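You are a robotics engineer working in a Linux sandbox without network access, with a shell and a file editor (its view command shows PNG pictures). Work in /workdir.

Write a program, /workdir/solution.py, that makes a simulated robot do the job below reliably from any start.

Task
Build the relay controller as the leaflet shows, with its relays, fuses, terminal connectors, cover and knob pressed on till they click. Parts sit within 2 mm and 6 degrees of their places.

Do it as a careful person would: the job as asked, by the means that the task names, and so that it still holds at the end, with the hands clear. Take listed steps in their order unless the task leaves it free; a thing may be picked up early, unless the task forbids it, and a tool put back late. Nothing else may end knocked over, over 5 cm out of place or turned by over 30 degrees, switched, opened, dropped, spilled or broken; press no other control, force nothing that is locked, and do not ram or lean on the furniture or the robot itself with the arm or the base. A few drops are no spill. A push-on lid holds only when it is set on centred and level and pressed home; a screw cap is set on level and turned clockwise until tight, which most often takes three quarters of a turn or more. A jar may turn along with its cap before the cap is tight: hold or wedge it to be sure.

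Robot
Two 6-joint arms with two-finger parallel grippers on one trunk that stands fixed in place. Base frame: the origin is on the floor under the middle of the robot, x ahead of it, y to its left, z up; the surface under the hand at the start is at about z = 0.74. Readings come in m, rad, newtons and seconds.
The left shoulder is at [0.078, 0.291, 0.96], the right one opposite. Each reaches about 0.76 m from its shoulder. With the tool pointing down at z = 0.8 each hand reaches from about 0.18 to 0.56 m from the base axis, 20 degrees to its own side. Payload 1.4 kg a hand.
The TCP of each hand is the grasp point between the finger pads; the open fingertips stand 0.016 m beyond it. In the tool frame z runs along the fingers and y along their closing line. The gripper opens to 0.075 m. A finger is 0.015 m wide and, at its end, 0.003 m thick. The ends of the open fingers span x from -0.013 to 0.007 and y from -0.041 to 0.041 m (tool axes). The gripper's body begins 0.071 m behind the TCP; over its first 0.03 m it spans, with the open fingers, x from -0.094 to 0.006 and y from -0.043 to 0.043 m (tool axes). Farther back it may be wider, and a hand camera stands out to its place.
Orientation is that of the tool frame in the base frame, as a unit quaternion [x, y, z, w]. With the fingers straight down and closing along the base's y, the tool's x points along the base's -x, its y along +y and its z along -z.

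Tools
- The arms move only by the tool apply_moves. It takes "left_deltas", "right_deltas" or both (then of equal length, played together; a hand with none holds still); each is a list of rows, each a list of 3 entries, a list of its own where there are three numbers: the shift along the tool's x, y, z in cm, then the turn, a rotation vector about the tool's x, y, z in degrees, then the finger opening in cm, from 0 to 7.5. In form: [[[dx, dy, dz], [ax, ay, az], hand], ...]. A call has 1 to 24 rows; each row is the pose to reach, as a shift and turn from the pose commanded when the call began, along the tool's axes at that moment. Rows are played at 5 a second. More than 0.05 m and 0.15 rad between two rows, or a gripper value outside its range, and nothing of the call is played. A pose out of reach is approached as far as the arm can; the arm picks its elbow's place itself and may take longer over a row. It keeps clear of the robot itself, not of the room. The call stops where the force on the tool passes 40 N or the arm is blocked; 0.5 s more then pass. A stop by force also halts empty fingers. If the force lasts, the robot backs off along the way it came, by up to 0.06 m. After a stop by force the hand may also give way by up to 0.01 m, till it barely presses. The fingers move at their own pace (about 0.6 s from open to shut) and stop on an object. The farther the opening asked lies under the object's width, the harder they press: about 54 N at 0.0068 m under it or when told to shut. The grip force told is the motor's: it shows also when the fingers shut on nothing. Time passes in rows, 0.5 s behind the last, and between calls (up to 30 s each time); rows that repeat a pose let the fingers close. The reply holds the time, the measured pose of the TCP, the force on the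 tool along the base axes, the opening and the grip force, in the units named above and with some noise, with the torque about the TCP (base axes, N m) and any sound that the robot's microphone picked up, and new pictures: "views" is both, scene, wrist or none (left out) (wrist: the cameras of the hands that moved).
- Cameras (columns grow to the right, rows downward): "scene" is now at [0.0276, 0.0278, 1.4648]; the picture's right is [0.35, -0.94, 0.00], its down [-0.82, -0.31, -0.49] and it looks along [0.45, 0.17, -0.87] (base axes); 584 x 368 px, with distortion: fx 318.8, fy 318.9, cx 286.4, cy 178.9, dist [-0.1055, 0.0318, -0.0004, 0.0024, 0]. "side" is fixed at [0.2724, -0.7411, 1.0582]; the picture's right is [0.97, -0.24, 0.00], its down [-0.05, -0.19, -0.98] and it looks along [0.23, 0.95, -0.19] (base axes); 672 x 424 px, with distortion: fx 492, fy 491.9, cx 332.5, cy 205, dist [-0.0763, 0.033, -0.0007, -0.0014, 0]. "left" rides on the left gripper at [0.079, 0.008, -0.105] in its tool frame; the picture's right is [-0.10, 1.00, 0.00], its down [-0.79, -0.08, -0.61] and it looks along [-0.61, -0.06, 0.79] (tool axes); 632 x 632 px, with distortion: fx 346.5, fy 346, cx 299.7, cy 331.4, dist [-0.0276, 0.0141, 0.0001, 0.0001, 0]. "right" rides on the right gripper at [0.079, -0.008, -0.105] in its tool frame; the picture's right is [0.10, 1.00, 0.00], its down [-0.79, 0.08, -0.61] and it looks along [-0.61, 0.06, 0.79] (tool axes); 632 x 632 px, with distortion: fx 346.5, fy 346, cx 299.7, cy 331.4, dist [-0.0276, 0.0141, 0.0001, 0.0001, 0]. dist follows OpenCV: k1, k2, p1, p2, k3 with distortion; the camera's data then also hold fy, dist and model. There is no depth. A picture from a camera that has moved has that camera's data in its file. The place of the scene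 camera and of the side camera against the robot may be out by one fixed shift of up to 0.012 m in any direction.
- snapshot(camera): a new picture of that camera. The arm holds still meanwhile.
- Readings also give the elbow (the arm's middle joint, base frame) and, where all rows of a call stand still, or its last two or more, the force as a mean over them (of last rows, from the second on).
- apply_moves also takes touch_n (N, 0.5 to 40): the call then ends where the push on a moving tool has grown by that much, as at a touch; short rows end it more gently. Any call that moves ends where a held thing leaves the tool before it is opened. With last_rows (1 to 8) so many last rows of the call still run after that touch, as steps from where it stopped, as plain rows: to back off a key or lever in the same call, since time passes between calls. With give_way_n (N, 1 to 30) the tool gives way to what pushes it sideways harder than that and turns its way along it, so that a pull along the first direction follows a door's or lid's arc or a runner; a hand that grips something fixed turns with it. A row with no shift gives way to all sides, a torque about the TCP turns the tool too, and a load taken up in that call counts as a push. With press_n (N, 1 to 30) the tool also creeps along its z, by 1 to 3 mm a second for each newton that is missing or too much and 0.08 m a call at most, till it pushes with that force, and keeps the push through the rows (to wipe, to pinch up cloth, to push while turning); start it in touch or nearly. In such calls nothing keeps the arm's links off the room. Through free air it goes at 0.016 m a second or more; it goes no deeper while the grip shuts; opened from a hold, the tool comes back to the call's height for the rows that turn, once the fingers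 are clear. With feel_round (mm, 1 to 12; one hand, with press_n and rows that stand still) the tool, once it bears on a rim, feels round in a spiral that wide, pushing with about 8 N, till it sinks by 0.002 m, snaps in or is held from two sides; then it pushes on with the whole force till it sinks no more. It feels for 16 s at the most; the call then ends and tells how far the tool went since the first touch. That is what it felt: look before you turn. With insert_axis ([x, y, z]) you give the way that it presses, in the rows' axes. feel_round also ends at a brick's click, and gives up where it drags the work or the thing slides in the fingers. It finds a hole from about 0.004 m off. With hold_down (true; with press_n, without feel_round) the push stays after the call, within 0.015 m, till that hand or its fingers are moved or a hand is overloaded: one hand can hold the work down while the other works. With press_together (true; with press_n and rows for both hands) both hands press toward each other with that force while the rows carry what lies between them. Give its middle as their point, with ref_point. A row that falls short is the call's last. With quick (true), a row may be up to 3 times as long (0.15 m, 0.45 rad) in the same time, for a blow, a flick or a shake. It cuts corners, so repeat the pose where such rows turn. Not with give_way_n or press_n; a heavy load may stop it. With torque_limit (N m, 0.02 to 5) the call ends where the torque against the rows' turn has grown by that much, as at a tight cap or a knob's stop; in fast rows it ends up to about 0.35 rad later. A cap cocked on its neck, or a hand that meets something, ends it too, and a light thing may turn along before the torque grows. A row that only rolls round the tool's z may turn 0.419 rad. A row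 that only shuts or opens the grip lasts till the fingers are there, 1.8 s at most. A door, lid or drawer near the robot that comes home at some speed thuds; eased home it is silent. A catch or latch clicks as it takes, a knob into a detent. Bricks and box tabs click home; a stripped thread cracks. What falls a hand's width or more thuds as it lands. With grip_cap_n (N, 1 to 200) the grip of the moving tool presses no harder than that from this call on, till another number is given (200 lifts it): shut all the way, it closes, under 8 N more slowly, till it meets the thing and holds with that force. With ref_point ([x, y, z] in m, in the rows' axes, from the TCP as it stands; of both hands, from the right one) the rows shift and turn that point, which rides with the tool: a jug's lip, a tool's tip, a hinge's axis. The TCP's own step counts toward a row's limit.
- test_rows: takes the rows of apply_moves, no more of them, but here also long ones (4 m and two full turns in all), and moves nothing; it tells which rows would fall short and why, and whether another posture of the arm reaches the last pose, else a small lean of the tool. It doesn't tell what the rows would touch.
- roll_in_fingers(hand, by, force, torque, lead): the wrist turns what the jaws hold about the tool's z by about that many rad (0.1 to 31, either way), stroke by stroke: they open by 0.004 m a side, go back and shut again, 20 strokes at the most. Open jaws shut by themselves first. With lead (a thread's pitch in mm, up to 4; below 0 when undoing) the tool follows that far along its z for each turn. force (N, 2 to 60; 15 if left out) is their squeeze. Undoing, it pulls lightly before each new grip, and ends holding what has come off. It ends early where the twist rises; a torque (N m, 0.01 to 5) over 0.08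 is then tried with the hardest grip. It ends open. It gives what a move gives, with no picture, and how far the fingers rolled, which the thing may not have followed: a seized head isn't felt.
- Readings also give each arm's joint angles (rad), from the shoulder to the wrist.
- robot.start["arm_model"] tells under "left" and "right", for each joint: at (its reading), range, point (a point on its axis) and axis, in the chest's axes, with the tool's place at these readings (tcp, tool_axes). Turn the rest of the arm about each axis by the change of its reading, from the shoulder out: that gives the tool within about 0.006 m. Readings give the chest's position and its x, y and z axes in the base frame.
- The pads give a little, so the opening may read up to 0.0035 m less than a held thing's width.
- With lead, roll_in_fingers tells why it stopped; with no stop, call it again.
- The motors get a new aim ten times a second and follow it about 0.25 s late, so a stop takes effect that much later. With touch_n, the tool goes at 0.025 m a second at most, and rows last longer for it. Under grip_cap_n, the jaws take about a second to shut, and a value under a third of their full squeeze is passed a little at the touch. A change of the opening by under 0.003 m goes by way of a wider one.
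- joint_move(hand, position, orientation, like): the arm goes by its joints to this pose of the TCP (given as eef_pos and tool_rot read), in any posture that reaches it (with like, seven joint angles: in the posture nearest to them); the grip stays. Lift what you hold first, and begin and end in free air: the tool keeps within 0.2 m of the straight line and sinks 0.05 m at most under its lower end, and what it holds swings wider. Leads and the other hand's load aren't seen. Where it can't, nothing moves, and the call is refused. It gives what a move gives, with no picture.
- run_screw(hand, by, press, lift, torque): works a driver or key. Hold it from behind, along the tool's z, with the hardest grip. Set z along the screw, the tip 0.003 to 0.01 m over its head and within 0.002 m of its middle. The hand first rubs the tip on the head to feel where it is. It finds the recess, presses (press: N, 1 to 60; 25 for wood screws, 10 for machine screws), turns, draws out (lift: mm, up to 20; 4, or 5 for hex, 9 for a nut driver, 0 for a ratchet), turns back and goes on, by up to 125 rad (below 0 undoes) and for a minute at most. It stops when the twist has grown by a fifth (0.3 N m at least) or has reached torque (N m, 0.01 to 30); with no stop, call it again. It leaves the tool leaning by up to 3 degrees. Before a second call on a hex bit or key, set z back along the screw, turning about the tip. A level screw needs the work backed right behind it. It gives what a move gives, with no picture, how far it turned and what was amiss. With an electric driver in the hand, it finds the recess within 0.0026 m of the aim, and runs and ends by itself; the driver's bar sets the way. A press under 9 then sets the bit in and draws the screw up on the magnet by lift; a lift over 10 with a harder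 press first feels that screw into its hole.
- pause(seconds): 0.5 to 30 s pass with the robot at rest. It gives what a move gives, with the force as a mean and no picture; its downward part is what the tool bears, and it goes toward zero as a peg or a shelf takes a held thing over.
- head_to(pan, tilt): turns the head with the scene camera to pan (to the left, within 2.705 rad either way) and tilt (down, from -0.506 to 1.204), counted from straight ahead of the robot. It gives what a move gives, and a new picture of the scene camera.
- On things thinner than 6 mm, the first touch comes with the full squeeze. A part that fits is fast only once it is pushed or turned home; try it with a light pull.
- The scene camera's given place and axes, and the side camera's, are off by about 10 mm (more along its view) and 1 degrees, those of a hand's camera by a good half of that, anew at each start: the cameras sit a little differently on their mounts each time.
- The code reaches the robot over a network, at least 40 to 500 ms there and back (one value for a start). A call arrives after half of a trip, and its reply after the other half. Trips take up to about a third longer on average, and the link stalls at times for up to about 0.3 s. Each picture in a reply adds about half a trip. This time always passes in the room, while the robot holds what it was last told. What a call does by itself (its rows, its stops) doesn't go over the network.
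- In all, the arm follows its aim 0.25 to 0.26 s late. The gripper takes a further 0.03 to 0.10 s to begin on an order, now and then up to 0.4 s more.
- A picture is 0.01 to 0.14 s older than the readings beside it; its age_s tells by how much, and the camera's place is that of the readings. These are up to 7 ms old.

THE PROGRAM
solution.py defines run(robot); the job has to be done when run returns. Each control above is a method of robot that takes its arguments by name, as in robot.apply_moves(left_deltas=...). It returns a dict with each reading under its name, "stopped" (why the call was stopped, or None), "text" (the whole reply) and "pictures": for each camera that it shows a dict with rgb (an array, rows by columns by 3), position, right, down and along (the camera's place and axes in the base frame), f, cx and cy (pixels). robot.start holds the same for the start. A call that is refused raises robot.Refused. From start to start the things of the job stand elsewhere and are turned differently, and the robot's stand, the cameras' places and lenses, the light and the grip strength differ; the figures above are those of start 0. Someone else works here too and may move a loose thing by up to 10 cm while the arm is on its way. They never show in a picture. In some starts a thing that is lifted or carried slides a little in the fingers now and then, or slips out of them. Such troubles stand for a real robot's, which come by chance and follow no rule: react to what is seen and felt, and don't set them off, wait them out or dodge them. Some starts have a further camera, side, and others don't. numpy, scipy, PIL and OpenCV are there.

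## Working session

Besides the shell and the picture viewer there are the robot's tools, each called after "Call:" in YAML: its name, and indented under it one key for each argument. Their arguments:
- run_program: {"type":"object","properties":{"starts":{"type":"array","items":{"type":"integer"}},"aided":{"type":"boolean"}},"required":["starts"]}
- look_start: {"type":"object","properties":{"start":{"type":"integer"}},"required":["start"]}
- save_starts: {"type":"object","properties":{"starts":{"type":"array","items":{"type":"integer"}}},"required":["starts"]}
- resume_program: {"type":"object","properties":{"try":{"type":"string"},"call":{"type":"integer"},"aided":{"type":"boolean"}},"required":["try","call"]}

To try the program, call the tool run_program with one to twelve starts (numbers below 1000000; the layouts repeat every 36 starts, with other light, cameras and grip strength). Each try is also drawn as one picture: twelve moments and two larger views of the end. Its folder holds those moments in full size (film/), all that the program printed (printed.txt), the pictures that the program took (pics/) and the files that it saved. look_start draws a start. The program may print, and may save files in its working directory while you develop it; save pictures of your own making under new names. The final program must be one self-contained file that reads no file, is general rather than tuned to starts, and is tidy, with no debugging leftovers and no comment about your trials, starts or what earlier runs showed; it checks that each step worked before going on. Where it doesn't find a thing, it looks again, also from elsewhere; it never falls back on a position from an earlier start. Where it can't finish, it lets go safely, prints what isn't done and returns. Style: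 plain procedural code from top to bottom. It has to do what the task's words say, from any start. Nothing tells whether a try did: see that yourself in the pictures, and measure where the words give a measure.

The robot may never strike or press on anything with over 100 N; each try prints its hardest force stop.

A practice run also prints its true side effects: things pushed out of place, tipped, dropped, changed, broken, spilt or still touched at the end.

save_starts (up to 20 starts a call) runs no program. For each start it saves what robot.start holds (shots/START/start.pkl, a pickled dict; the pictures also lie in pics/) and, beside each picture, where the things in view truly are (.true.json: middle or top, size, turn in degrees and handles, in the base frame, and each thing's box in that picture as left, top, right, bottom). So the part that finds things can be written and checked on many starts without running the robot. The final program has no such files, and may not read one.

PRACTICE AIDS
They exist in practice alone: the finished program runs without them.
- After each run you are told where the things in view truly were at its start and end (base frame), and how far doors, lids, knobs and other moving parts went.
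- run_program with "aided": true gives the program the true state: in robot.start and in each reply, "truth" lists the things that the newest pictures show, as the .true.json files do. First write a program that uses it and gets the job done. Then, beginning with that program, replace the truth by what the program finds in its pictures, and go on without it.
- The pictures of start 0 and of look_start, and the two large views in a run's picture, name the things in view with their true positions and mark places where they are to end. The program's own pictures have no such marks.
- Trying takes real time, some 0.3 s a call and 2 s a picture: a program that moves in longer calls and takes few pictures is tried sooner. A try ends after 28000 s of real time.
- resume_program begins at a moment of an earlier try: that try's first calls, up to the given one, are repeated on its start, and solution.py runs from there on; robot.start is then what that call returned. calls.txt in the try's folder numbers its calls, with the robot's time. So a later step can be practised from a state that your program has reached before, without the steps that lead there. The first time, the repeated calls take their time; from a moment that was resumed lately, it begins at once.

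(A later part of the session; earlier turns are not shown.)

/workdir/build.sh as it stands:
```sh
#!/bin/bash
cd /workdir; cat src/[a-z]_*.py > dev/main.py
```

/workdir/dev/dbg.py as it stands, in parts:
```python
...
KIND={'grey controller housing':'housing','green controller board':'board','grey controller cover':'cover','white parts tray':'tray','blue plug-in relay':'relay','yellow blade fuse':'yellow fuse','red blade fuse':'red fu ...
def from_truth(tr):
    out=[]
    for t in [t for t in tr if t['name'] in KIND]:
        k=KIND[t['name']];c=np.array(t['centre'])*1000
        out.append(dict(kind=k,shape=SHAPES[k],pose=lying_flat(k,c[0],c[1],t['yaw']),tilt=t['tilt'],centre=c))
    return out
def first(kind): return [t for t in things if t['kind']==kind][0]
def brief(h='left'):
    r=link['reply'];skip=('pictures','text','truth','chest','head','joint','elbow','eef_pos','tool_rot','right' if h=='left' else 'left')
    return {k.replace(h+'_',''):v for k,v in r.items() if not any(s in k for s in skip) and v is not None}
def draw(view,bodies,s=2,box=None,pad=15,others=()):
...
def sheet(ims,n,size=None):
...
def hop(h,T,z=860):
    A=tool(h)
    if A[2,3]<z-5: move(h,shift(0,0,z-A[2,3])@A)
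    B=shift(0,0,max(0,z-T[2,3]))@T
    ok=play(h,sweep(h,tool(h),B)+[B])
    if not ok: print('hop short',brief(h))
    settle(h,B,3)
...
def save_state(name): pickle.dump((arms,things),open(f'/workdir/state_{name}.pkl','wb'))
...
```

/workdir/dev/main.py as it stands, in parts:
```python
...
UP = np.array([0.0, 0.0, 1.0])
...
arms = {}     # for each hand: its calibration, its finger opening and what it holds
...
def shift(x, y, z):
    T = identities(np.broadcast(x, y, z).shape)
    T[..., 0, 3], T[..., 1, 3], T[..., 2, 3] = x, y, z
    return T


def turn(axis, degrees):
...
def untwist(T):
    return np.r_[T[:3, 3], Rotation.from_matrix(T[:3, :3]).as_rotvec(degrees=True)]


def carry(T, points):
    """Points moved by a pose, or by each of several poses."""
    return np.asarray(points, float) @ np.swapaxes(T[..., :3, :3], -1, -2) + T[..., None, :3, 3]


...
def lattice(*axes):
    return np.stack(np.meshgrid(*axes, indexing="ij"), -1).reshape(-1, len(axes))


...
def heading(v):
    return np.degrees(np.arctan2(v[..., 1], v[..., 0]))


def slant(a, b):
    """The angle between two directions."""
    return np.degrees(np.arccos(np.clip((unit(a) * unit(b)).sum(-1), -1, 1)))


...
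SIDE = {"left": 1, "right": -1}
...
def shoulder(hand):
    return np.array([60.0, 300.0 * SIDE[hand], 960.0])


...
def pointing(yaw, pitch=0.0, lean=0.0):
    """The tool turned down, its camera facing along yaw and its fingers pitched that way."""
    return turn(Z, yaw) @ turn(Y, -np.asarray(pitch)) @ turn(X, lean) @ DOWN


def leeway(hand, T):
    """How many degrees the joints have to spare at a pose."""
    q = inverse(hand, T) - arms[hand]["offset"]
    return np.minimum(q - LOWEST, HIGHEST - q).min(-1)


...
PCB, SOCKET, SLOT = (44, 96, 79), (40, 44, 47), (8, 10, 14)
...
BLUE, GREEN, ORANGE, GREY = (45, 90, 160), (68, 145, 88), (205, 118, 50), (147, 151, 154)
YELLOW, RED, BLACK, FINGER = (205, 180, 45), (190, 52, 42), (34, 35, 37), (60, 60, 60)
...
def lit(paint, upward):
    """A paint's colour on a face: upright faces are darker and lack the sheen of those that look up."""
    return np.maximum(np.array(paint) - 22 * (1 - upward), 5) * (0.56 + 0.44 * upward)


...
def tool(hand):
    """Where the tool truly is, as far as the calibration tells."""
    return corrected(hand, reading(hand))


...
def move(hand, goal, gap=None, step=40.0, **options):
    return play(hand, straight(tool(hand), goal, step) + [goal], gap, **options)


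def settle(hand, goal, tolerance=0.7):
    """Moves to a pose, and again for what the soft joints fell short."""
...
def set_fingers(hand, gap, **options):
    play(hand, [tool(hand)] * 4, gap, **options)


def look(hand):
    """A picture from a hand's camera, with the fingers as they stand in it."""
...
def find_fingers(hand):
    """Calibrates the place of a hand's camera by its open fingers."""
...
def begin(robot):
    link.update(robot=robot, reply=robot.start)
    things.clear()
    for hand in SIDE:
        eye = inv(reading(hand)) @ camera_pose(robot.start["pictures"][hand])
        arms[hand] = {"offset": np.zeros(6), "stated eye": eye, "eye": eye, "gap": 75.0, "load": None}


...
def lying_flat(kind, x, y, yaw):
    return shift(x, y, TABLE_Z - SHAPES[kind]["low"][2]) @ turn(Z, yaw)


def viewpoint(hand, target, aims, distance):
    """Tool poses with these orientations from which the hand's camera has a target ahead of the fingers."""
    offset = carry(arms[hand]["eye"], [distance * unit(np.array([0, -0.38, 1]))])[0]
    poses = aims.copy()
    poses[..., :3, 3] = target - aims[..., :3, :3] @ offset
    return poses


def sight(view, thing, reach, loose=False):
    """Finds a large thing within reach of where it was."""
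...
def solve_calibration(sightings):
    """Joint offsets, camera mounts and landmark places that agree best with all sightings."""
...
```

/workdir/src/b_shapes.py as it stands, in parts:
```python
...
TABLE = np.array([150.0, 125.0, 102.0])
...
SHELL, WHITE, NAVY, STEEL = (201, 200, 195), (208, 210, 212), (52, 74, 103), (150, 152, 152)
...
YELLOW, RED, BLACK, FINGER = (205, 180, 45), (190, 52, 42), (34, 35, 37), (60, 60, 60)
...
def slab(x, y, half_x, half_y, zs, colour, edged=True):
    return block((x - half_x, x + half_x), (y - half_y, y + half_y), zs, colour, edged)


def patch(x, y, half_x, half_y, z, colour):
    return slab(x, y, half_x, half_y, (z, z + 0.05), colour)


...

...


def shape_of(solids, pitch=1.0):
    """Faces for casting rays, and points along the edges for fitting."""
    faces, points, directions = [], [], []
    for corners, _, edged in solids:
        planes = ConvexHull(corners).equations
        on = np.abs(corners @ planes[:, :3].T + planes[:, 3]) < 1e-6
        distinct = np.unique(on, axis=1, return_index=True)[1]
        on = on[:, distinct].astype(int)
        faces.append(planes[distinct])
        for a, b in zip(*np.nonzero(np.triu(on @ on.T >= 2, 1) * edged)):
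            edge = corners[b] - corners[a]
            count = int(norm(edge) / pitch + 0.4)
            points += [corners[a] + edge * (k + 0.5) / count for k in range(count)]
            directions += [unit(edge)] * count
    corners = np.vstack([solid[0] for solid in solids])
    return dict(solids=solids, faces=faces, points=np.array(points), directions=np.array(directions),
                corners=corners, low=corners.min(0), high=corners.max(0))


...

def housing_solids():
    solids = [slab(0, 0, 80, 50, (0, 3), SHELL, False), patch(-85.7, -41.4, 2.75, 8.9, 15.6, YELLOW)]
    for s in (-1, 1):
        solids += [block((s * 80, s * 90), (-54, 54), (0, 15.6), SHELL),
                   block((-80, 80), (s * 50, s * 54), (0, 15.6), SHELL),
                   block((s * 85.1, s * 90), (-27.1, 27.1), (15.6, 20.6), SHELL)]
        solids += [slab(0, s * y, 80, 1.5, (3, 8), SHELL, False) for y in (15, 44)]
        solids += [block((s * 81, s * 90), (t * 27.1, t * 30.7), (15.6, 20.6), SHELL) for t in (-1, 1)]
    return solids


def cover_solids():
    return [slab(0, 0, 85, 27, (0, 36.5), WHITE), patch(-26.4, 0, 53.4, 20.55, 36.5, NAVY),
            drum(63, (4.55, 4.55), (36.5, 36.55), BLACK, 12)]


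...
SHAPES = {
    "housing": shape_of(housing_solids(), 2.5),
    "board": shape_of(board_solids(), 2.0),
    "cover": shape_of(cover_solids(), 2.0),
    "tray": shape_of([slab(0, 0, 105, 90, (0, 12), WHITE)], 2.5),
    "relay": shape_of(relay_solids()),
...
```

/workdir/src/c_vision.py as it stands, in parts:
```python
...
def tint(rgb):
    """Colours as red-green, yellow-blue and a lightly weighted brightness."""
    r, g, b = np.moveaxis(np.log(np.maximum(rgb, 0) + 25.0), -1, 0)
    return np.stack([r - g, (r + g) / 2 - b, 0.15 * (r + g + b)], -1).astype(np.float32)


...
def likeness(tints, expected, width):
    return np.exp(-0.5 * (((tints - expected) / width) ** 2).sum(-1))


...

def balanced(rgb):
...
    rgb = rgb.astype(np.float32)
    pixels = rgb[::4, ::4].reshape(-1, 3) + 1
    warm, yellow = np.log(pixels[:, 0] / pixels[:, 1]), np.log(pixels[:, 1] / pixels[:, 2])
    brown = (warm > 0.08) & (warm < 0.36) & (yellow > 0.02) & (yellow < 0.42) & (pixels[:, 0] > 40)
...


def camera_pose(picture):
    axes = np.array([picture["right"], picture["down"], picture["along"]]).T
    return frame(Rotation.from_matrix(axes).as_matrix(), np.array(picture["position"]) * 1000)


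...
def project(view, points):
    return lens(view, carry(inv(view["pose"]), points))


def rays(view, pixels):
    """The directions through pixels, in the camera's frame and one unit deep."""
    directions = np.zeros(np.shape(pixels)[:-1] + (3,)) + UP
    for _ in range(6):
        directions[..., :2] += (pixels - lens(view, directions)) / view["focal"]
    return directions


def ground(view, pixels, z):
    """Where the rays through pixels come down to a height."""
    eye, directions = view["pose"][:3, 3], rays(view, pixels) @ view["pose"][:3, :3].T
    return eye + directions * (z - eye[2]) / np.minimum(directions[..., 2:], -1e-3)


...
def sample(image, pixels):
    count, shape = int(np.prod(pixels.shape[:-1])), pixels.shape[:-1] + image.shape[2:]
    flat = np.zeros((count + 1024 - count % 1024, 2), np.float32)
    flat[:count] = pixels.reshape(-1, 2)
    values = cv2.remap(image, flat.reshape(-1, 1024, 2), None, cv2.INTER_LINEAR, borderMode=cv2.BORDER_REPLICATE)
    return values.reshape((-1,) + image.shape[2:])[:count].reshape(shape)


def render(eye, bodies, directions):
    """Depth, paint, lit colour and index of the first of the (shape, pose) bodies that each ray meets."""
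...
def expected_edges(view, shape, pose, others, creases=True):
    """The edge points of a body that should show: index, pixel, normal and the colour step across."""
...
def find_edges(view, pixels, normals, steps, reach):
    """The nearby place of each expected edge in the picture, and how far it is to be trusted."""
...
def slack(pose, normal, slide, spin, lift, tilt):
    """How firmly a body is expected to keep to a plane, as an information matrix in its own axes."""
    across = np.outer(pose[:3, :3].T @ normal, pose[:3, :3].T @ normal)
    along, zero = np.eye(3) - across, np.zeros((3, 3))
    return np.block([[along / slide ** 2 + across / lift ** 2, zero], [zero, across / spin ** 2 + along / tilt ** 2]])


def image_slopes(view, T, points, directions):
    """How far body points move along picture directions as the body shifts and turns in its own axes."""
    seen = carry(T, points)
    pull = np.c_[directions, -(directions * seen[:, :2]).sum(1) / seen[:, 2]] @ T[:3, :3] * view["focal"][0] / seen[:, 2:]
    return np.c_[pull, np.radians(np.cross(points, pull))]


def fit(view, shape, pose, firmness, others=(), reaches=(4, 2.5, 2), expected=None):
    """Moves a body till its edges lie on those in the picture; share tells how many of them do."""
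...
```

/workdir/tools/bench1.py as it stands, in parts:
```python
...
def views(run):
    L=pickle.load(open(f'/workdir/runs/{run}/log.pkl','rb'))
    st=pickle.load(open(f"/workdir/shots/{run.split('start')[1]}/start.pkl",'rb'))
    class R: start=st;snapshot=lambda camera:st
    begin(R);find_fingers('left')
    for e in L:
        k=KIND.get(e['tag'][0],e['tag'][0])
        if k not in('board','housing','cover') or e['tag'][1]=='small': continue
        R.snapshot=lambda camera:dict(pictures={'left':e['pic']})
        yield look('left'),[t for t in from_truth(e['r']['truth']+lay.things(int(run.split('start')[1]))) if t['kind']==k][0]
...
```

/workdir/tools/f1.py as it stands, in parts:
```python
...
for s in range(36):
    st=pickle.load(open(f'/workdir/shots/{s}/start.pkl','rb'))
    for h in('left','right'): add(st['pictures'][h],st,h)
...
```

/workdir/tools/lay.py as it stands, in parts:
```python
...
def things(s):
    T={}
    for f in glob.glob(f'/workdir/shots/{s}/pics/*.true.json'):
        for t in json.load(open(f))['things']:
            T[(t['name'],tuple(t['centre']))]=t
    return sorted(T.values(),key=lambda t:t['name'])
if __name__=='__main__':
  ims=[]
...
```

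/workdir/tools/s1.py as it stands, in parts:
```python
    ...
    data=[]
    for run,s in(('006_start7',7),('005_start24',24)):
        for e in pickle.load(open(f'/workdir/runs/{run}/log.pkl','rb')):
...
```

View /workdir/v.png

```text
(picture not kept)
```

```bash
cd /workdir && python3 - <<'E'
s=open('src/c_vision.py').read()
a=s.index('def balanced');b=s.index('def camera_pose')
s=s[:a]+'''def balanced(rgb):
    """The picture with its colours scaled so that the table has its usual brown; burnt-out parts stay white."""
    rgb = rgb.astype(np.float32)
    pixels = rgb[::4, ::4].reshape(-1, 3) + 1
    warm, yellow = np.log(pixels[:, 0] / pixels[:, 1]), np.log(pixels[:, 1] / pixels[:, 2])
    brown = (warm > 0.08) & (warm < 0.36) & (yellow > 0.02) & (yellow < 0.42) & (pixels[:, 0] > 40)
    image = rgb * (TABLE / np.median(pixels[brown], 0)).astype(np.float32) if brown.sum() > 200 else rgb
    burnt = np.clip((rgb.min(-1, keepdims=True) - 215) / 25, 0, 1)
    return image + burnt * (image.max(-1, keepdims=True) - image)


'''+s[b:]
open('src/c_vision.py','w').write(s)
s=open('src/b_shapes.py').read()
s=s.replace('''def shape_of(''','''def wall(axis, inner, bevel, outer, span, zs):
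    """A wall of the housing that faces along an axis, with a lead-in at its inner top edge."""
    low, knee, top = zs
    section = [(inner, low), (inner, knee), (bevel, top), (outer, top), (outer, low)]
    return np.array([(a, b, z) if axis == X else (b, a, z) for a, z in section for b in span], float), SHELL, True


def shape_of(''')
open('src/b_shapes.py','w').write(s)
E
./build.sh; cat >> dev/dbg.py <<'E'
def refine_model(make,p,data,free,pitch=2.0,rounds=4,sig=1.0):
    """data: list of [view,pose,others,firmness]"""
    p=dict(p);p0=dict(p)
    for it in range(rounds):
        B=shape_of(make(p),pitch);dP=[]
        for k in free:
            for e in(1e-4,-1e-4):
                q=shape_of(make({**p,k:p[k]+e}),pitch)['points']
                if q.shape==B['points'].shape and abs(q-B['points']).max()<1e-2: dP.append((q-B['points'])/e);break
            else: dP.append(B['points']*0)
        H=np.eye(len(free))/sig**2;g=np.array([p0[k]-p[k] for k in free])/sig**2;st=[]
        for d in data:
            r=fit(d[0],B,d[1],d[3],d[2],(3,2));d[1]=r['pose'];st.append(r['share'])
            i,px,n,steps=expected_edges(d[0],B,d[1],d[2]);f,tr=find_edges(d[0],px,n,steps,2.5);res=((f-px)*n).sum(1);w=4*tr/(1+(res/.9)**2)**2
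            J=image_slopes(d[0],inv(d[0]['pose'])@d[1],B['points'][i],n);K=np.stack([(J[:,:3]*x[i]).sum(1) for x in dP],1)
            Hi=inv((J.T*w)@J+d[3]);JK=(J.T*w)@K
            H+=(K.T*w)@K-JK.T@Hi@JK;g+=(K.T*w)@res-JK.T@Hi@((J.T*w)@res)
        for k,x in zip(free,np.linalg.solve(H,g)): p[k]+=x
    print((np.sort(st)*100).astype(int));print(', '.join(f'{k}={p[k]:.2f}±{s:.2f}' for k,s in zip(free,np.sqrt(np.diag(inv(H))))))
    return p
E
cat > /tmp/t.py <<'E'
import sys; sys.argv=sys.argv[:1]; exec(open('/workdir/tools/bench1.py').read())
from types import SimpleNamespace as NS
data=[]
for run in('007_start30','007_start14','005_start24','006_start7'):
    for v,t in views(run):
        if t['kind']!='housing': continue
        r=sight(v,t,40,True)
        if r['share']>.5: data.append([v,r['pose'],[v['fingers']],slack(r['pose'],UP,30,15,20,5)])
def make(p):
    p=NS(**p);S=[slab(0,0,80,50,(0,p.fl),(165,165,162),False),patch(p.mx,p.my,p.ma,p.mb,p.H,YELLOW)]
    for s in(-1,1):
        S+=[wall(X,s*p.li,s*p.lb,s*p.L,(-p.W,p.W),(0,p.k,p.H)),wall(Y,s*p.wi,s*p.wb,s*p.W,(-p.li,p.li),(0,p.k,p.H)),wall(X,s*p.gi,s*p.gb,s*p.L,(-p.ci,p.ci),(p.H,p.gk,p.gh))]
        S+=[slab(0,s*y,80,p.rw,(p.fl,p.rh),SHELL) for y in(p.r1,p.r2)]
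        S+=[wall(Y,t*p.ci,t*p.cb,t*p.co,(s*p.cx,s*p.L),(p.H,p.gk,p.gh)) for t in(-1,1)]
    return S
p=dict(fl=2.5,mx=-85.7,my=-41.4,ma=2.75,mb=8.9,H=15.8,li=80.3,lb=82,L=90,W=54,k=12.5,wi=50.3,wb=52,gi=85.3,gb=87,gk=18.5,gh=21.3,ci=27.3,cb=29,co=31,cx=81,rw=1.5,rh=8,r1=44,r2=15)
p=refine_model(make,p,data[::1],[k for k in p if k!='W'],2.5,5)
B=shape_of(make(p),2.5)
cv2.imwrite('/workdir/v.png',sheet([draw(d[0],[(B,d[1])],3) for d in data[3::16]][:2],2,(950,900)))
E
python3 /tmp/t.py
```

```text
[64 69 70 72 72 73 74 74 74 76 76 77 77 77 77 78 78 80 80 80 80 80 80 80 81 81 81 82 82 82 83 83 84 84 85 85 86 87 87 88 88 88 89 89 90]
fl=4.24±0.03, mx=-85.81±0.02, my=-41.08±0.43, ma=2.84±0.01, mb=9.79±0.43, H=16.15±0.03, li=80.11±0.01, lb=81.93±0.01, L=89.98±0.01, k=14.28±0.03, wi=50.12±0.01, wb=51.96±0.01, gi=85.11±0.01, gb=87.15±0.01, gk=20.03±0.04, gh=22.14±0.03, ci=27.23±0.01, cb=29.16±0.01, co=31.33±0.01, cx=80.90±0.01, rw=1.46±0.00, rh=8.98±0.03, r1=43.93±0.00, r2=14.97±0.00
```

```bash
cd /workdir && python3 - <<'E'
s=open('src/b_shapes.py').read()
a=s.index('def housing_solids');b=s.index('def cover_solids')
s=s[:a]+'''def housing_solids():
    solids = [slab(0, 0, 80, 50, (0, 4), (165, 165, 162), False), patch(-85.8, -41, 2.85, 9.7, 16, YELLOW)]
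    for s in (-1, 1):
        solids += [wall(X, s * 80.1, s * 82, s * 90, (-54, 54), (0, 14.1, 16)),
                   wall(Y, s * 50.1, s * 52, s * 54, (-80.1, 80.1), (0, 14.1, 16)),
                   wall(X, s * 85.1, s * 87.1, s * 90, (-27.2, 27.2), (16, 20, 22))]
        solids += [wall(Y, t * 27.2, t * 29.2, t * 31.3, (s * 81, s * 90), (16, 20, 22)) for t in (-1, 1)]
        solids += [slab(0, s * y, 80, 1.5, (4, 8.9), SHELL) for y in (15, 44)]
    return solids


'''+s[b:]
open('src/b_shapes.py','w').write(s)
E
./build.sh; export OMP_NUM_THREADS=1 OPENBLAS_NUM_THREADS=1; python3 tools/bench1.py 007_start14 006_start7 | grep -v board & python3 tools/bench1.py 007_start30 005_start24 | grep -v board; wait
cat >> dev/dbg.py <<'E'
def refind(h,t,reach=15,roll=0,d=260):
    c=t['pose'][:3,3];hop(h,viewpoint(h,c,pointing(heading(c-shoulder(h))+roll),d),820)
    v=look(h);r=sight(v,t,reach);print('  refind',t['kind'],round(r['share'],2),untwist(inv(t['pose'])@r['pose']));t['pose']=r['pose'];return v
def level(t,z=None):
    P=t['pose'];t['pose']=shift(P[0,3],P[1,3],P[2,3] if z is None else z)@turn(Z,heading(P[:2,0]))
_ls=load_state
def load_state(robot,name):
    _ls(robot,name)
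    for t in things: t['shape']=SHAPES[t['kind']]
E
cat > solution.py <<'E'
import sys; sys.path.insert(0,'/workdir/dev')
from dbg import *
def run(robot):
    load_state(robot,'b');h='left'
    H=first('housing');B=first('board');level(H,740);refind(h,H);level(H)
    site=lying_flat('housing',410,250,90)
    G=max([shift(0,0,4.5+16)@pointing(f) for f in(0,180)],key=lambda G:min(leeway(h,H['pose']@G),leeway(h,site@G)))
    T=H['pose']@G;hop(h,T,820);set_fingers(h,46);settle(h,shift(0,0,20)@T,1.5);settle(h,T,1);set_fingers(h,0);print(brief())
    hop(h,site@G,815);settle(h,shift(0,0,10)@site@G,1.5);settle(h,site@G,1.5);print(brief());set_fingers(h,46)
    H['pose']=site;refind(h,H);level(H)
    refind(h,B);level(B)
    G=max([shift(-10,0,2.5+16)@pointing(f) for f in(0,180)],key=lambda G:min(leeway(h,B['pose']@G),leeway(h,H['pose']@G)))
    T=B['pose']@G;hop(h,T,840);set_fingers(h,46);settle(h,shift(0,0,20)@T,1.5)
    v=look(h);r=sight(v,B,5);print(r['share'],untwist(inv(B['pose'])@r['pose']));B['pose']=r['pose'];T=B['pose']@G
    settle(h,T,1);set_fingers(h,0);print(brief())
    seat=shift(0,0,10.5);hop(h,H['pose']@seat@G,830);print(brief())
    for z in(30,12):
        settle(h,shift(0,0,z)@H['pose']@seat@G,1)
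        v=look(h);B['pose']=v['tool']@inv(G);r=sight(v,B,5);print('in hand',r['share'],untwist(inv(B['pose'])@r['pose']));G=inv(r['pose'])@v['tool']
        q=fit(v,H['shape'],H['pose'],slack(H['pose'],UP,4,2,2,1),[v['fingers'],(B['shape'],r['pose'])],(8,5,3,2));print('housing',q['share'],q['count'],untwist(inv(H['pose'])@q['pose']))
        if q['share']>.5: H['pose']=q['pose']
    T=H['pose']@seat@G;settle(h,shift(0,0,9)@T,.7)
    for z in(6,4,2,0,-2,-4):
        move(h,shift(0,0,z)@T);print(z,untwist(inv(H['pose']@seat)@tool(h)@inv(G)),brief())
    set_fingers(h,46);B['pose']=H['pose']@seat;v=refind(h,B);q=fit(v,H['shape'],H['pose'],slack(H['pose'],UP,4,2,2,1),[v['fingers'],(B['shape'],B['pose'])],(8,5,3,2));print(q['share'],untwist(inv(q['pose'])@B['pose']))
    H['pose']=q['pose'];save_state('c')
E
```

```text
('007_start30', 'housing') share [64 70 72 74 74 74 77 77 78 78 79 79 79 81 81 81 82 82 83 84 89 89] rep 1.00 t 0.23
('005_start24', 'housing') share [24 68 80 80 83 86 87 87 88] rep 0.89 t 0.29
('005_start24', 'cover') share [98 99 99 99 99] rep 0.67 t 0.14
('007_start14', 'housing') share [68 70 70 70 72 73 74 74 74 75 77 78 78 79 80 80 83 83 84 85 87 89] rep 1.00 t 0.22
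('006_start7', 'housing') share [78 78 80 82 82 83 84 85 89 90] rep 1.00 t 0.27
('006_start7', 'cover') share [99 99 99] rep 1.00 t 0.14
```

Call:
resume_program:
  try: "010_start24"
  call: 112

```text
start 24: the program ran to its end; ended at 261 s after 64 calls; force stops 0; side effects: none; picture: runs/011_start24/film.png
truly, at the start (base frame, m): grey controller housing middle [0.318, 0.168, 0.751], turned 3.0 degrees; green controller board middle [0.322, 0.513, 0.768], turned -93.0 degrees; blue plug-in relay middle [0.36, 0.064, 0.756], turned -28.0 degrees; blue plug-in relay middle [0.418, 0.075, 0.756], turned -72.0 degrees; blue plug-in relay middle [0.251, -0.013, 0.756], turned 126.0 degrees; blue plug-in relay middle [0.609, -0.032, 0.756], turned 130.0 degrees; yellow blade fuse middle [0.541, -0.26, 0.744], turned 22.0 degrees; red blade fuse middle [0.48, 0.041, 0.744], turned -96.0 degrees; green terminal connector middle [0.5, 0.103, 0.752], turned -106.0 degrees; green terminal connector middle [0.22, -0.269, 0.752], turned -159.0 degrees; green terminal connector middle [0.409, -0.294, 0.752], turned 49.0 degrees; orange terminal connector middle [0.532, -0.098, 0.752], turned 151.0 degrees; grey terminal connector middle [0.335, -0.323, 0.752], turned -79.0 degrees; grey controller cover middle [0.546, 0.308, 0.758], turned 99.0 degrees; black knob middle [0.371, 0.004, 0.748], turned -88.0 degrees; white parts tray middle [0.38, -0.15, 0.746], turned -90.0 degrees
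truly, at the end (base frame, m): grey controller housing middle [0.41, 0.241, 0.751], turned 89.0 degrees; green controller board middle [0.409, 0.242, 0.777], turned 89.0 degrees; blue plug-in relay middle [0.36, 0.064, 0.756], turned -28.0 degrees; blue plug-in relay middle [0.418, 0.075, 0.756], turned -72.0 degrees; blue plug-in relay middle [0.251, -0.013, 0.756], turned 126.0 degrees; blue plug-in relay middle [0.609, -0.032, 0.756], turned 130.0 degrees; yellow blade fuse middle [0.541, -0.26, 0.744], turned 22.0 degrees; red blade fuse middle [0.48, 0.041, 0.744], turned -96.0 degrees; green terminal connector middle [0.5, 0.103, 0.752], turned -106.0 degrees; green terminal connector middle [0.22, -0.269, 0.752], turned -159.0 degrees; green terminal connector middle [0.409, -0.294, 0.752], turned 49.0 degrees; orange terminal connector middle [0.532, -0.098, 0.752], turned 151.0 degrees; grey terminal connector middle [0.335, -0.323, 0.752], turned -79.0 degrees; grey controller cover middle [0.546, 0.308, 0.758], turned 99.0 degrees; black knob middle [0.371, 0.004, 0.748], turned -88.0 degrees; leaflet middle [0.747, 0.107, 0.873], turned -89.0 degrees
  refind housing 0.8 [ 5.7 -0.5 -1.2 -0.4  0.4  0.1]
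{'clock': 185.0, 'force': [0.6, 0.4, 1.8], 'mean force': [0.28, 0.11, 1.46], 'torque': [0.1, 0.0, 0.03], 'finger_gap': 0.0323, 'grasp_force': 53.4}
{'clock': 196.9, 'force': [0.0, 0.3, -1.5], 'torque': [0.07, 0.03, -0.02], 'finger_gap': 0.0323, 'grasp_force': 52.8}
  refind housing 0.88 [-0.7 -1.1 -1.5  0.   0.2 -0.2]
  refind board 0.86 [-0.6  1.2  0.1  0.   0.4 -0.2]
0.7333890614966865 [ 0.  -1.5  0.5  0.1  0.5  0. ]
{'clock': 223.0, 'force': [1.3, 0.4, -0.1], 'mean force': [0.75, 0.71, 0.03], 'torque': [-0.05, 0.0, -0.01], 'finger_gap': 0.0345, 'grasp_force': 52.5}
{'clock': 230.8, 'force': [0.8, 0.0, -1.8], 'mean force': [0.18, 0.0, -1.43], 'torque': [0.03, -0.02, -0.01], 'finger_gap': 0.0341, 'grasp_force': 52.6}
in hand 0.7302939823270755 [-0.4  0.  -4.2  0.   4.4  0.1]
housing 0.0 0 [0. 0. 0. 0. 0. 0.]
in hand 0.7111674632553346 [ 0. -0.  0.  0. -0.  0.]
housing 0.7933332484745963 141 [ 0.7 -0.4  0.1  0.2  0.1  0.1]
6 [ 0.  -1.4  9.4 -0.3  0.  -0. ] {'clock': 248.5, 'force': [0.1, 0.0, 3.4], 'torque': [-0.18, 0.04, 0.1], 'finger_gap': 0.0341, 'grasp_force': 52.4}
4 [-0.  -0.7  8.7 -0.1  0.2  0.5] {'clock': 249.7, 'force': [-1.2, 1.2, 5.7], 'torque': [-0.16, 0.05, 0.13], 'finger_gap': 0.0341, 'grasp_force': 52.1}
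2 [ 0.3 -0.5  6.3 -0.1 -0.2  0.3] {'clock': 250.8, 'force': [-2.3, -0.4, 9.0], 'torque': [-0.22, 0.06, 0.12], 'finger_gap': 0.0341, 'grasp_force': 52.3}
0 [-0.4 -0.4  5.8 -0.  -0.2  0.1] {'clock': 252.0, 'force': [-1.1, -0.9, 12.6], 'torque': [-0.19, 0.12, 0.09], 'finger_gap': 0.0341, 'grasp_force': 52.9}
-2 [ 0.7 -0.1 -2.4 -0.  -0.4  0.1] {'clock': 253.2, 'force': [0.7, -2.0, 13.5], 'torque': [-0.06, 0.39, 0.09], 'finger_gap': 0.0341, 'grasp_force': 53.4}
-4 [ 0.7  0.  -2.5 -0.  -0.4  0.1] {'clock': 254.3, 'force': [-0.5, -2.1, 13.4], 'torque': [0.01, 0.38, 0.15], 'finger_gap': 0.0341, 'grasp_force': 52.8}
  refind board 0.72 [ 1.8  3.3 -0.4 -0.5  0.  -0.1]
0.3706400180225274 [-0.1  1.1 10.9 -1.9 -1.4  0.8]
```

```bash
cd /workdir
cat > src/f_parts.py <<'E'

# ---------------------------------------------------------------- finding small parts

PAINTS = {"relay": BLUE, "yellow fuse": YELLOW, "red fuse": RED, "green connector": GREEN,
          "orange connector": ORANGE, "grey connector": GREY, "knob": BLACK}
RESTS = np.array([np.eye(4), turn(Y, 90), turn(Y, -90), turn(X, 90), turn(X, -90), turn(X, 180)])


def sort_colours(tints):
    """For each tint the index of the part in PAINTS that it may belong to, or -1 for the table."""
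    samples = [(index, tint(lit(paint, upward) * gain)) for index, paint in enumerate(PAINTS.values())
               for upward, gain in ((0, 0.7), (0, 1.1), (1, 0.8), (1, 1.3))]
    samples += [(-1, tint(TABLE * gain)) for gain in (0.3, 0.45, 0.7, 1.1)]
    labels, centres = map(np.array, zip(*samples))
    return labels[((centres ** 2).sum(1) - 2 * tints @ centres.T).argmin(-1)]


def resting(shape, attitude, middle, floor):
    """The pose of a part in some attitude, with its main solid's middle over a point and its foot on a floor."""
    x, y, _ = middle - carry(attitude, [shape["solids"][0][0].mean(0)])[0]
    return shift(x, y, floor - carry(attitude, shape["corners"])[:, 2].min()) @ attitude


def middle_of(thing):
    return carry(thing["pose"], [thing["shape"]["solids"][0][0].mean(0)])[0]


def outline(view, solids, pose, origin, size):
    """The picture of solids as a mask, within a window."""
    mask = np.zeros(tuple(size[::-1]), np.uint8)
    for corners, _, _ in solids:
        pixels = (project(view, carry(pose, corners)) - origin) * 8
        cv2.fillConvexPoly(mask, cv2.convexHull(pixels.astype(np.int32)), 1, shift=3)
    return mask


def mismatch(view, shape, pose, others, pixels):
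    """How badly the colours at some pixels differ from those that a body would give."""
    colour = render(view["pose"], [(shape, pose)] + list(others), rays(view, pixels))[2]
    return 1 - likeness(sample(view["tint"], pixels), tint(colour), np.float32([0.2, 0.2, 0.22])).mean()


def identify(view, kind, mask, pixel, floor, others):
    """The pose of a part that lies near a pixel, from a mask of its colour."""
    shape = SHAPES[kind]
    painted = [solid for solid in shape["solids"] if solid[1] == PAINTS[kind]]
    spot = ground(view, pixel, floor + 12)
    half = int(26 * view["focal"][0] / norm(spot - view["pose"][:3, 3])) + 3
    size, origin = np.array([2 * half + 1] * 2), np.round(pixel).astype(int) - half
    evidence = cv2.getRectSubPix(mask.astype(np.float32) - 0.5, (3 * half + 1 | 1,) * 2, tuple(map(float, origin + half)))
    guesses = []
    for rest in RESTS:
        for quarter in range(0, 360, 360 if kind == "knob" and abs(rest[2, 2]) > 0.5 else 90):
            tried = []
            for yaw in range(quarter, quarter + 90, 15):
                pose = resting(shape, turn(Z, yaw) @ rest, spot, floor)
                scores = cv2.matchTemplate(evidence, outline(view, painted, pose, origin, size).astype(np.float32), cv2.TM_CCORR)
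                moved = np.array(cv2.minMaxLoc(scores)[3]) - (len(scores) - 1) / 2
                tried.append((scores.max(), shift(*(ground(view, pixel + moved, floor + 12) - spot)) @ pose))
            guesses.append(max(tried, key=lambda guess: guess[0]))
    guesses.sort(key=lambda guess: -guess[0])
    pixels = origin + lattice(*[np.arange(0, 2 * half, half / 22)] * 2)
    results = []
    for score, pose in guesses[:14]:
        if score >= 0.7 * guesses[0][0] or not results:
            result = fit(view, shape, pose, slack(pose, UP, 8, 12, 2.5, 2), others, (5, 3, 2))
            result["merit"] = result["share"] - 6 * mismatch(view, shape, result["pose"], others, pixels)
            results.append(result)
    return sorted(results, key=lambda result: -result["merit"])

E
./build.sh; cat > tools/bench2.py <<'E'
import sys; sys.path.insert(0,'/workdir/dev')
from dbg import *
import lay,os
def small_views(run):
    f=f'/workdir/runs/{run}/small.pkl'
    L=pickle.load(open(f'/workdir/runs/{run}/log.pkl','rb'));s=int(run.split('start')[1])
    st=pickle.load(open(f"/workdir/shots/{s}/start.pkl",'rb'))
    class R: start=st;snapshot=lambda camera:st
    begin(R);[find_fingers(h) for h in SIDE];things[:]=from_truth(lay.things(s));S=[]
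    def vw(e):
        R.snapshot=lambda camera:dict(pictures={'left':e['pic']});return look('left')
    if os.path.exists(f): arms.update(pickle.load(open(f,'rb')))
    else:
        for e in L:
            k=KIND[e['tag'][0]]
            if k in('board','housing'):
                v=vw(e);r=sight(v,first(k),40,True)
                if r['share']>.6: S.append(dict(hand='left',joints=v['joints'],seen=inv(v['pose'])@r['pose'],weight=r['weight'],thing=first(k)))
        print(solve_calibration(S));pickle.dump(arms,open(f,'wb'))
    for e in L:
        k=KIND[e['tag'][0]]
        if k in PAINTS:
            v=vw(e);yield v,min([t for t in things if t['kind']==k],key=lambda t:norm(t['centre']-v['tool'][:3,3]))
if __name__=='__main__':
  ims=[]
  for run in sys.argv[1:]:
    for v,t in small_views(run):
        t0=time.time();k=t['kind'];lab=sort_colours(v['tint']);m=(lab==list(PAINTS).index(k))
        m&=outline(v,v['fingers'][0]['solids'],v['tool'],np.zeros(2),v['size'])==0
        n,l,st,c=cv2.connectedComponentsWithStats(cv2.morphologyEx(m.astype(np.uint8),cv2.MORPH_OPEN,np.ones((3,3))))
        u=project(v,[t['centre']])[0];i=min([i for i in range(1,n) if st[i,4]>250],key=lambda i:norm(c[i]-u))
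        if norm(c[i]-u)>45: continue
        R=identify(v,k,m,c[i],740,[v['fingers']]);r=R[0];P=r['pose']
        sym=lambda A,B:min(norm(untwist(inv(A)@B@turn(Z,a))[3:]) for a in((0,180) if 'fuse' in k else range(0,360,10) if k=='knob' else (0,)))
        alt=[q for q in R if sym(q['pose'],P)>20]
        d=(heading(P[:2,0])-heading(t['pose'][:2,0])+180)%360-180
        txt=f"{r['share']:.2f} m{r['merit']-alt[0]['merit'] if alt else 9:.2f} t{slant(P[:3,2],UP):.0f}/{t['tilt']} y{d:.0f} z{carry(P,t['shape']['corners'])[:,2].min()-740:.1f}"
        im=cv2.resize(draw(v,[(t['shape'],P)],4,pad=8),(210,210),interpolation=cv2.INTER_AREA);cv2.putText(im,txt,(1,12),0,.4,(255,255,255));ims.append(im)
  print(time.time()-t0);cv2.imwrite('/workdir/v.png',sheet(ims,9))
E
python3 tools/bench2.py 006_start7 005_start24
```

```text
[1.4 1.2 1.4 0.7 1.7 2.  1.2 1.5 1.7 1.4 1.8 1.8 2.1 2.3 1.9 0.9 1.8 2.1 2.5]Traceback (most recent call last):
  File "/workdir/tools/bench2.py", line 31, in <module>
    u=project(v,[t['centre']])[0];i=min([i for i in range(1,n) if st[i,4]>250],key=lambda i:norm(c[i]-u))
                                    ~~~^^^^^^^^^^^^^^^^^^^^^^^^^^^^^^^^^^^^^^^^^^^^^^^^^^^^^^^^^^^^^^^^^^
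ValueError: min() iterable argument is empty
```

View /workdir/v.png

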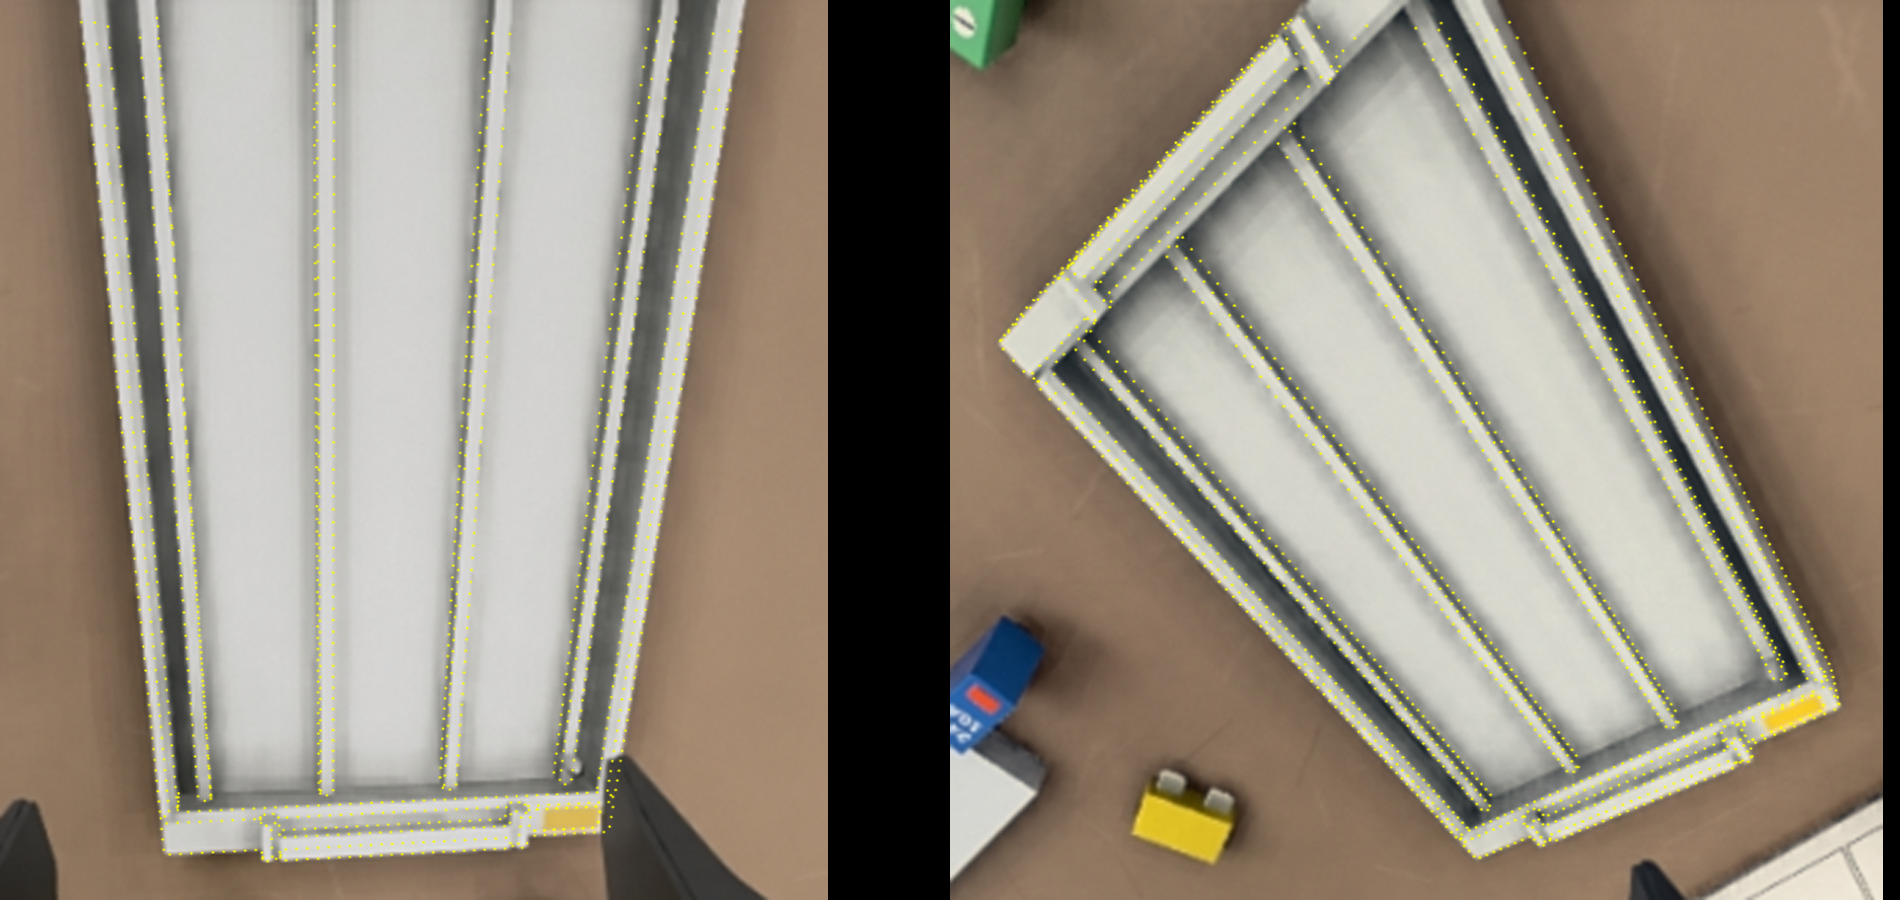

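```bash
cd /workdir && sed -i "s/i=min(\[i for i in range(1,n) if st\[i,4\]>250\],key=lambda i:norm(c\[i\]-u))/i=min([i for i in range(1,n) if st[i,4]>250],key=lambda i:norm(c[i]-u),default=0)/; s/if norm(c\[i\]-u)>45: continue/if norm(c[i]-u)>45 or not i: print('no blob',run,k,u);continue/" tools/bench2.py; python3 tools/bench2.py 006_start7 005_start24
```

```text
no blob 006_start7 green connector [301.1 249.6]
[1.3 2.1 1.4 2.1 1.9 1.5 1.7 1.7 2.  1.7 2.5 1.9 1.6 2.  2.  2. ]
no blob 005_start24 knob [301.4 207.2]
0.14108824729919434
```

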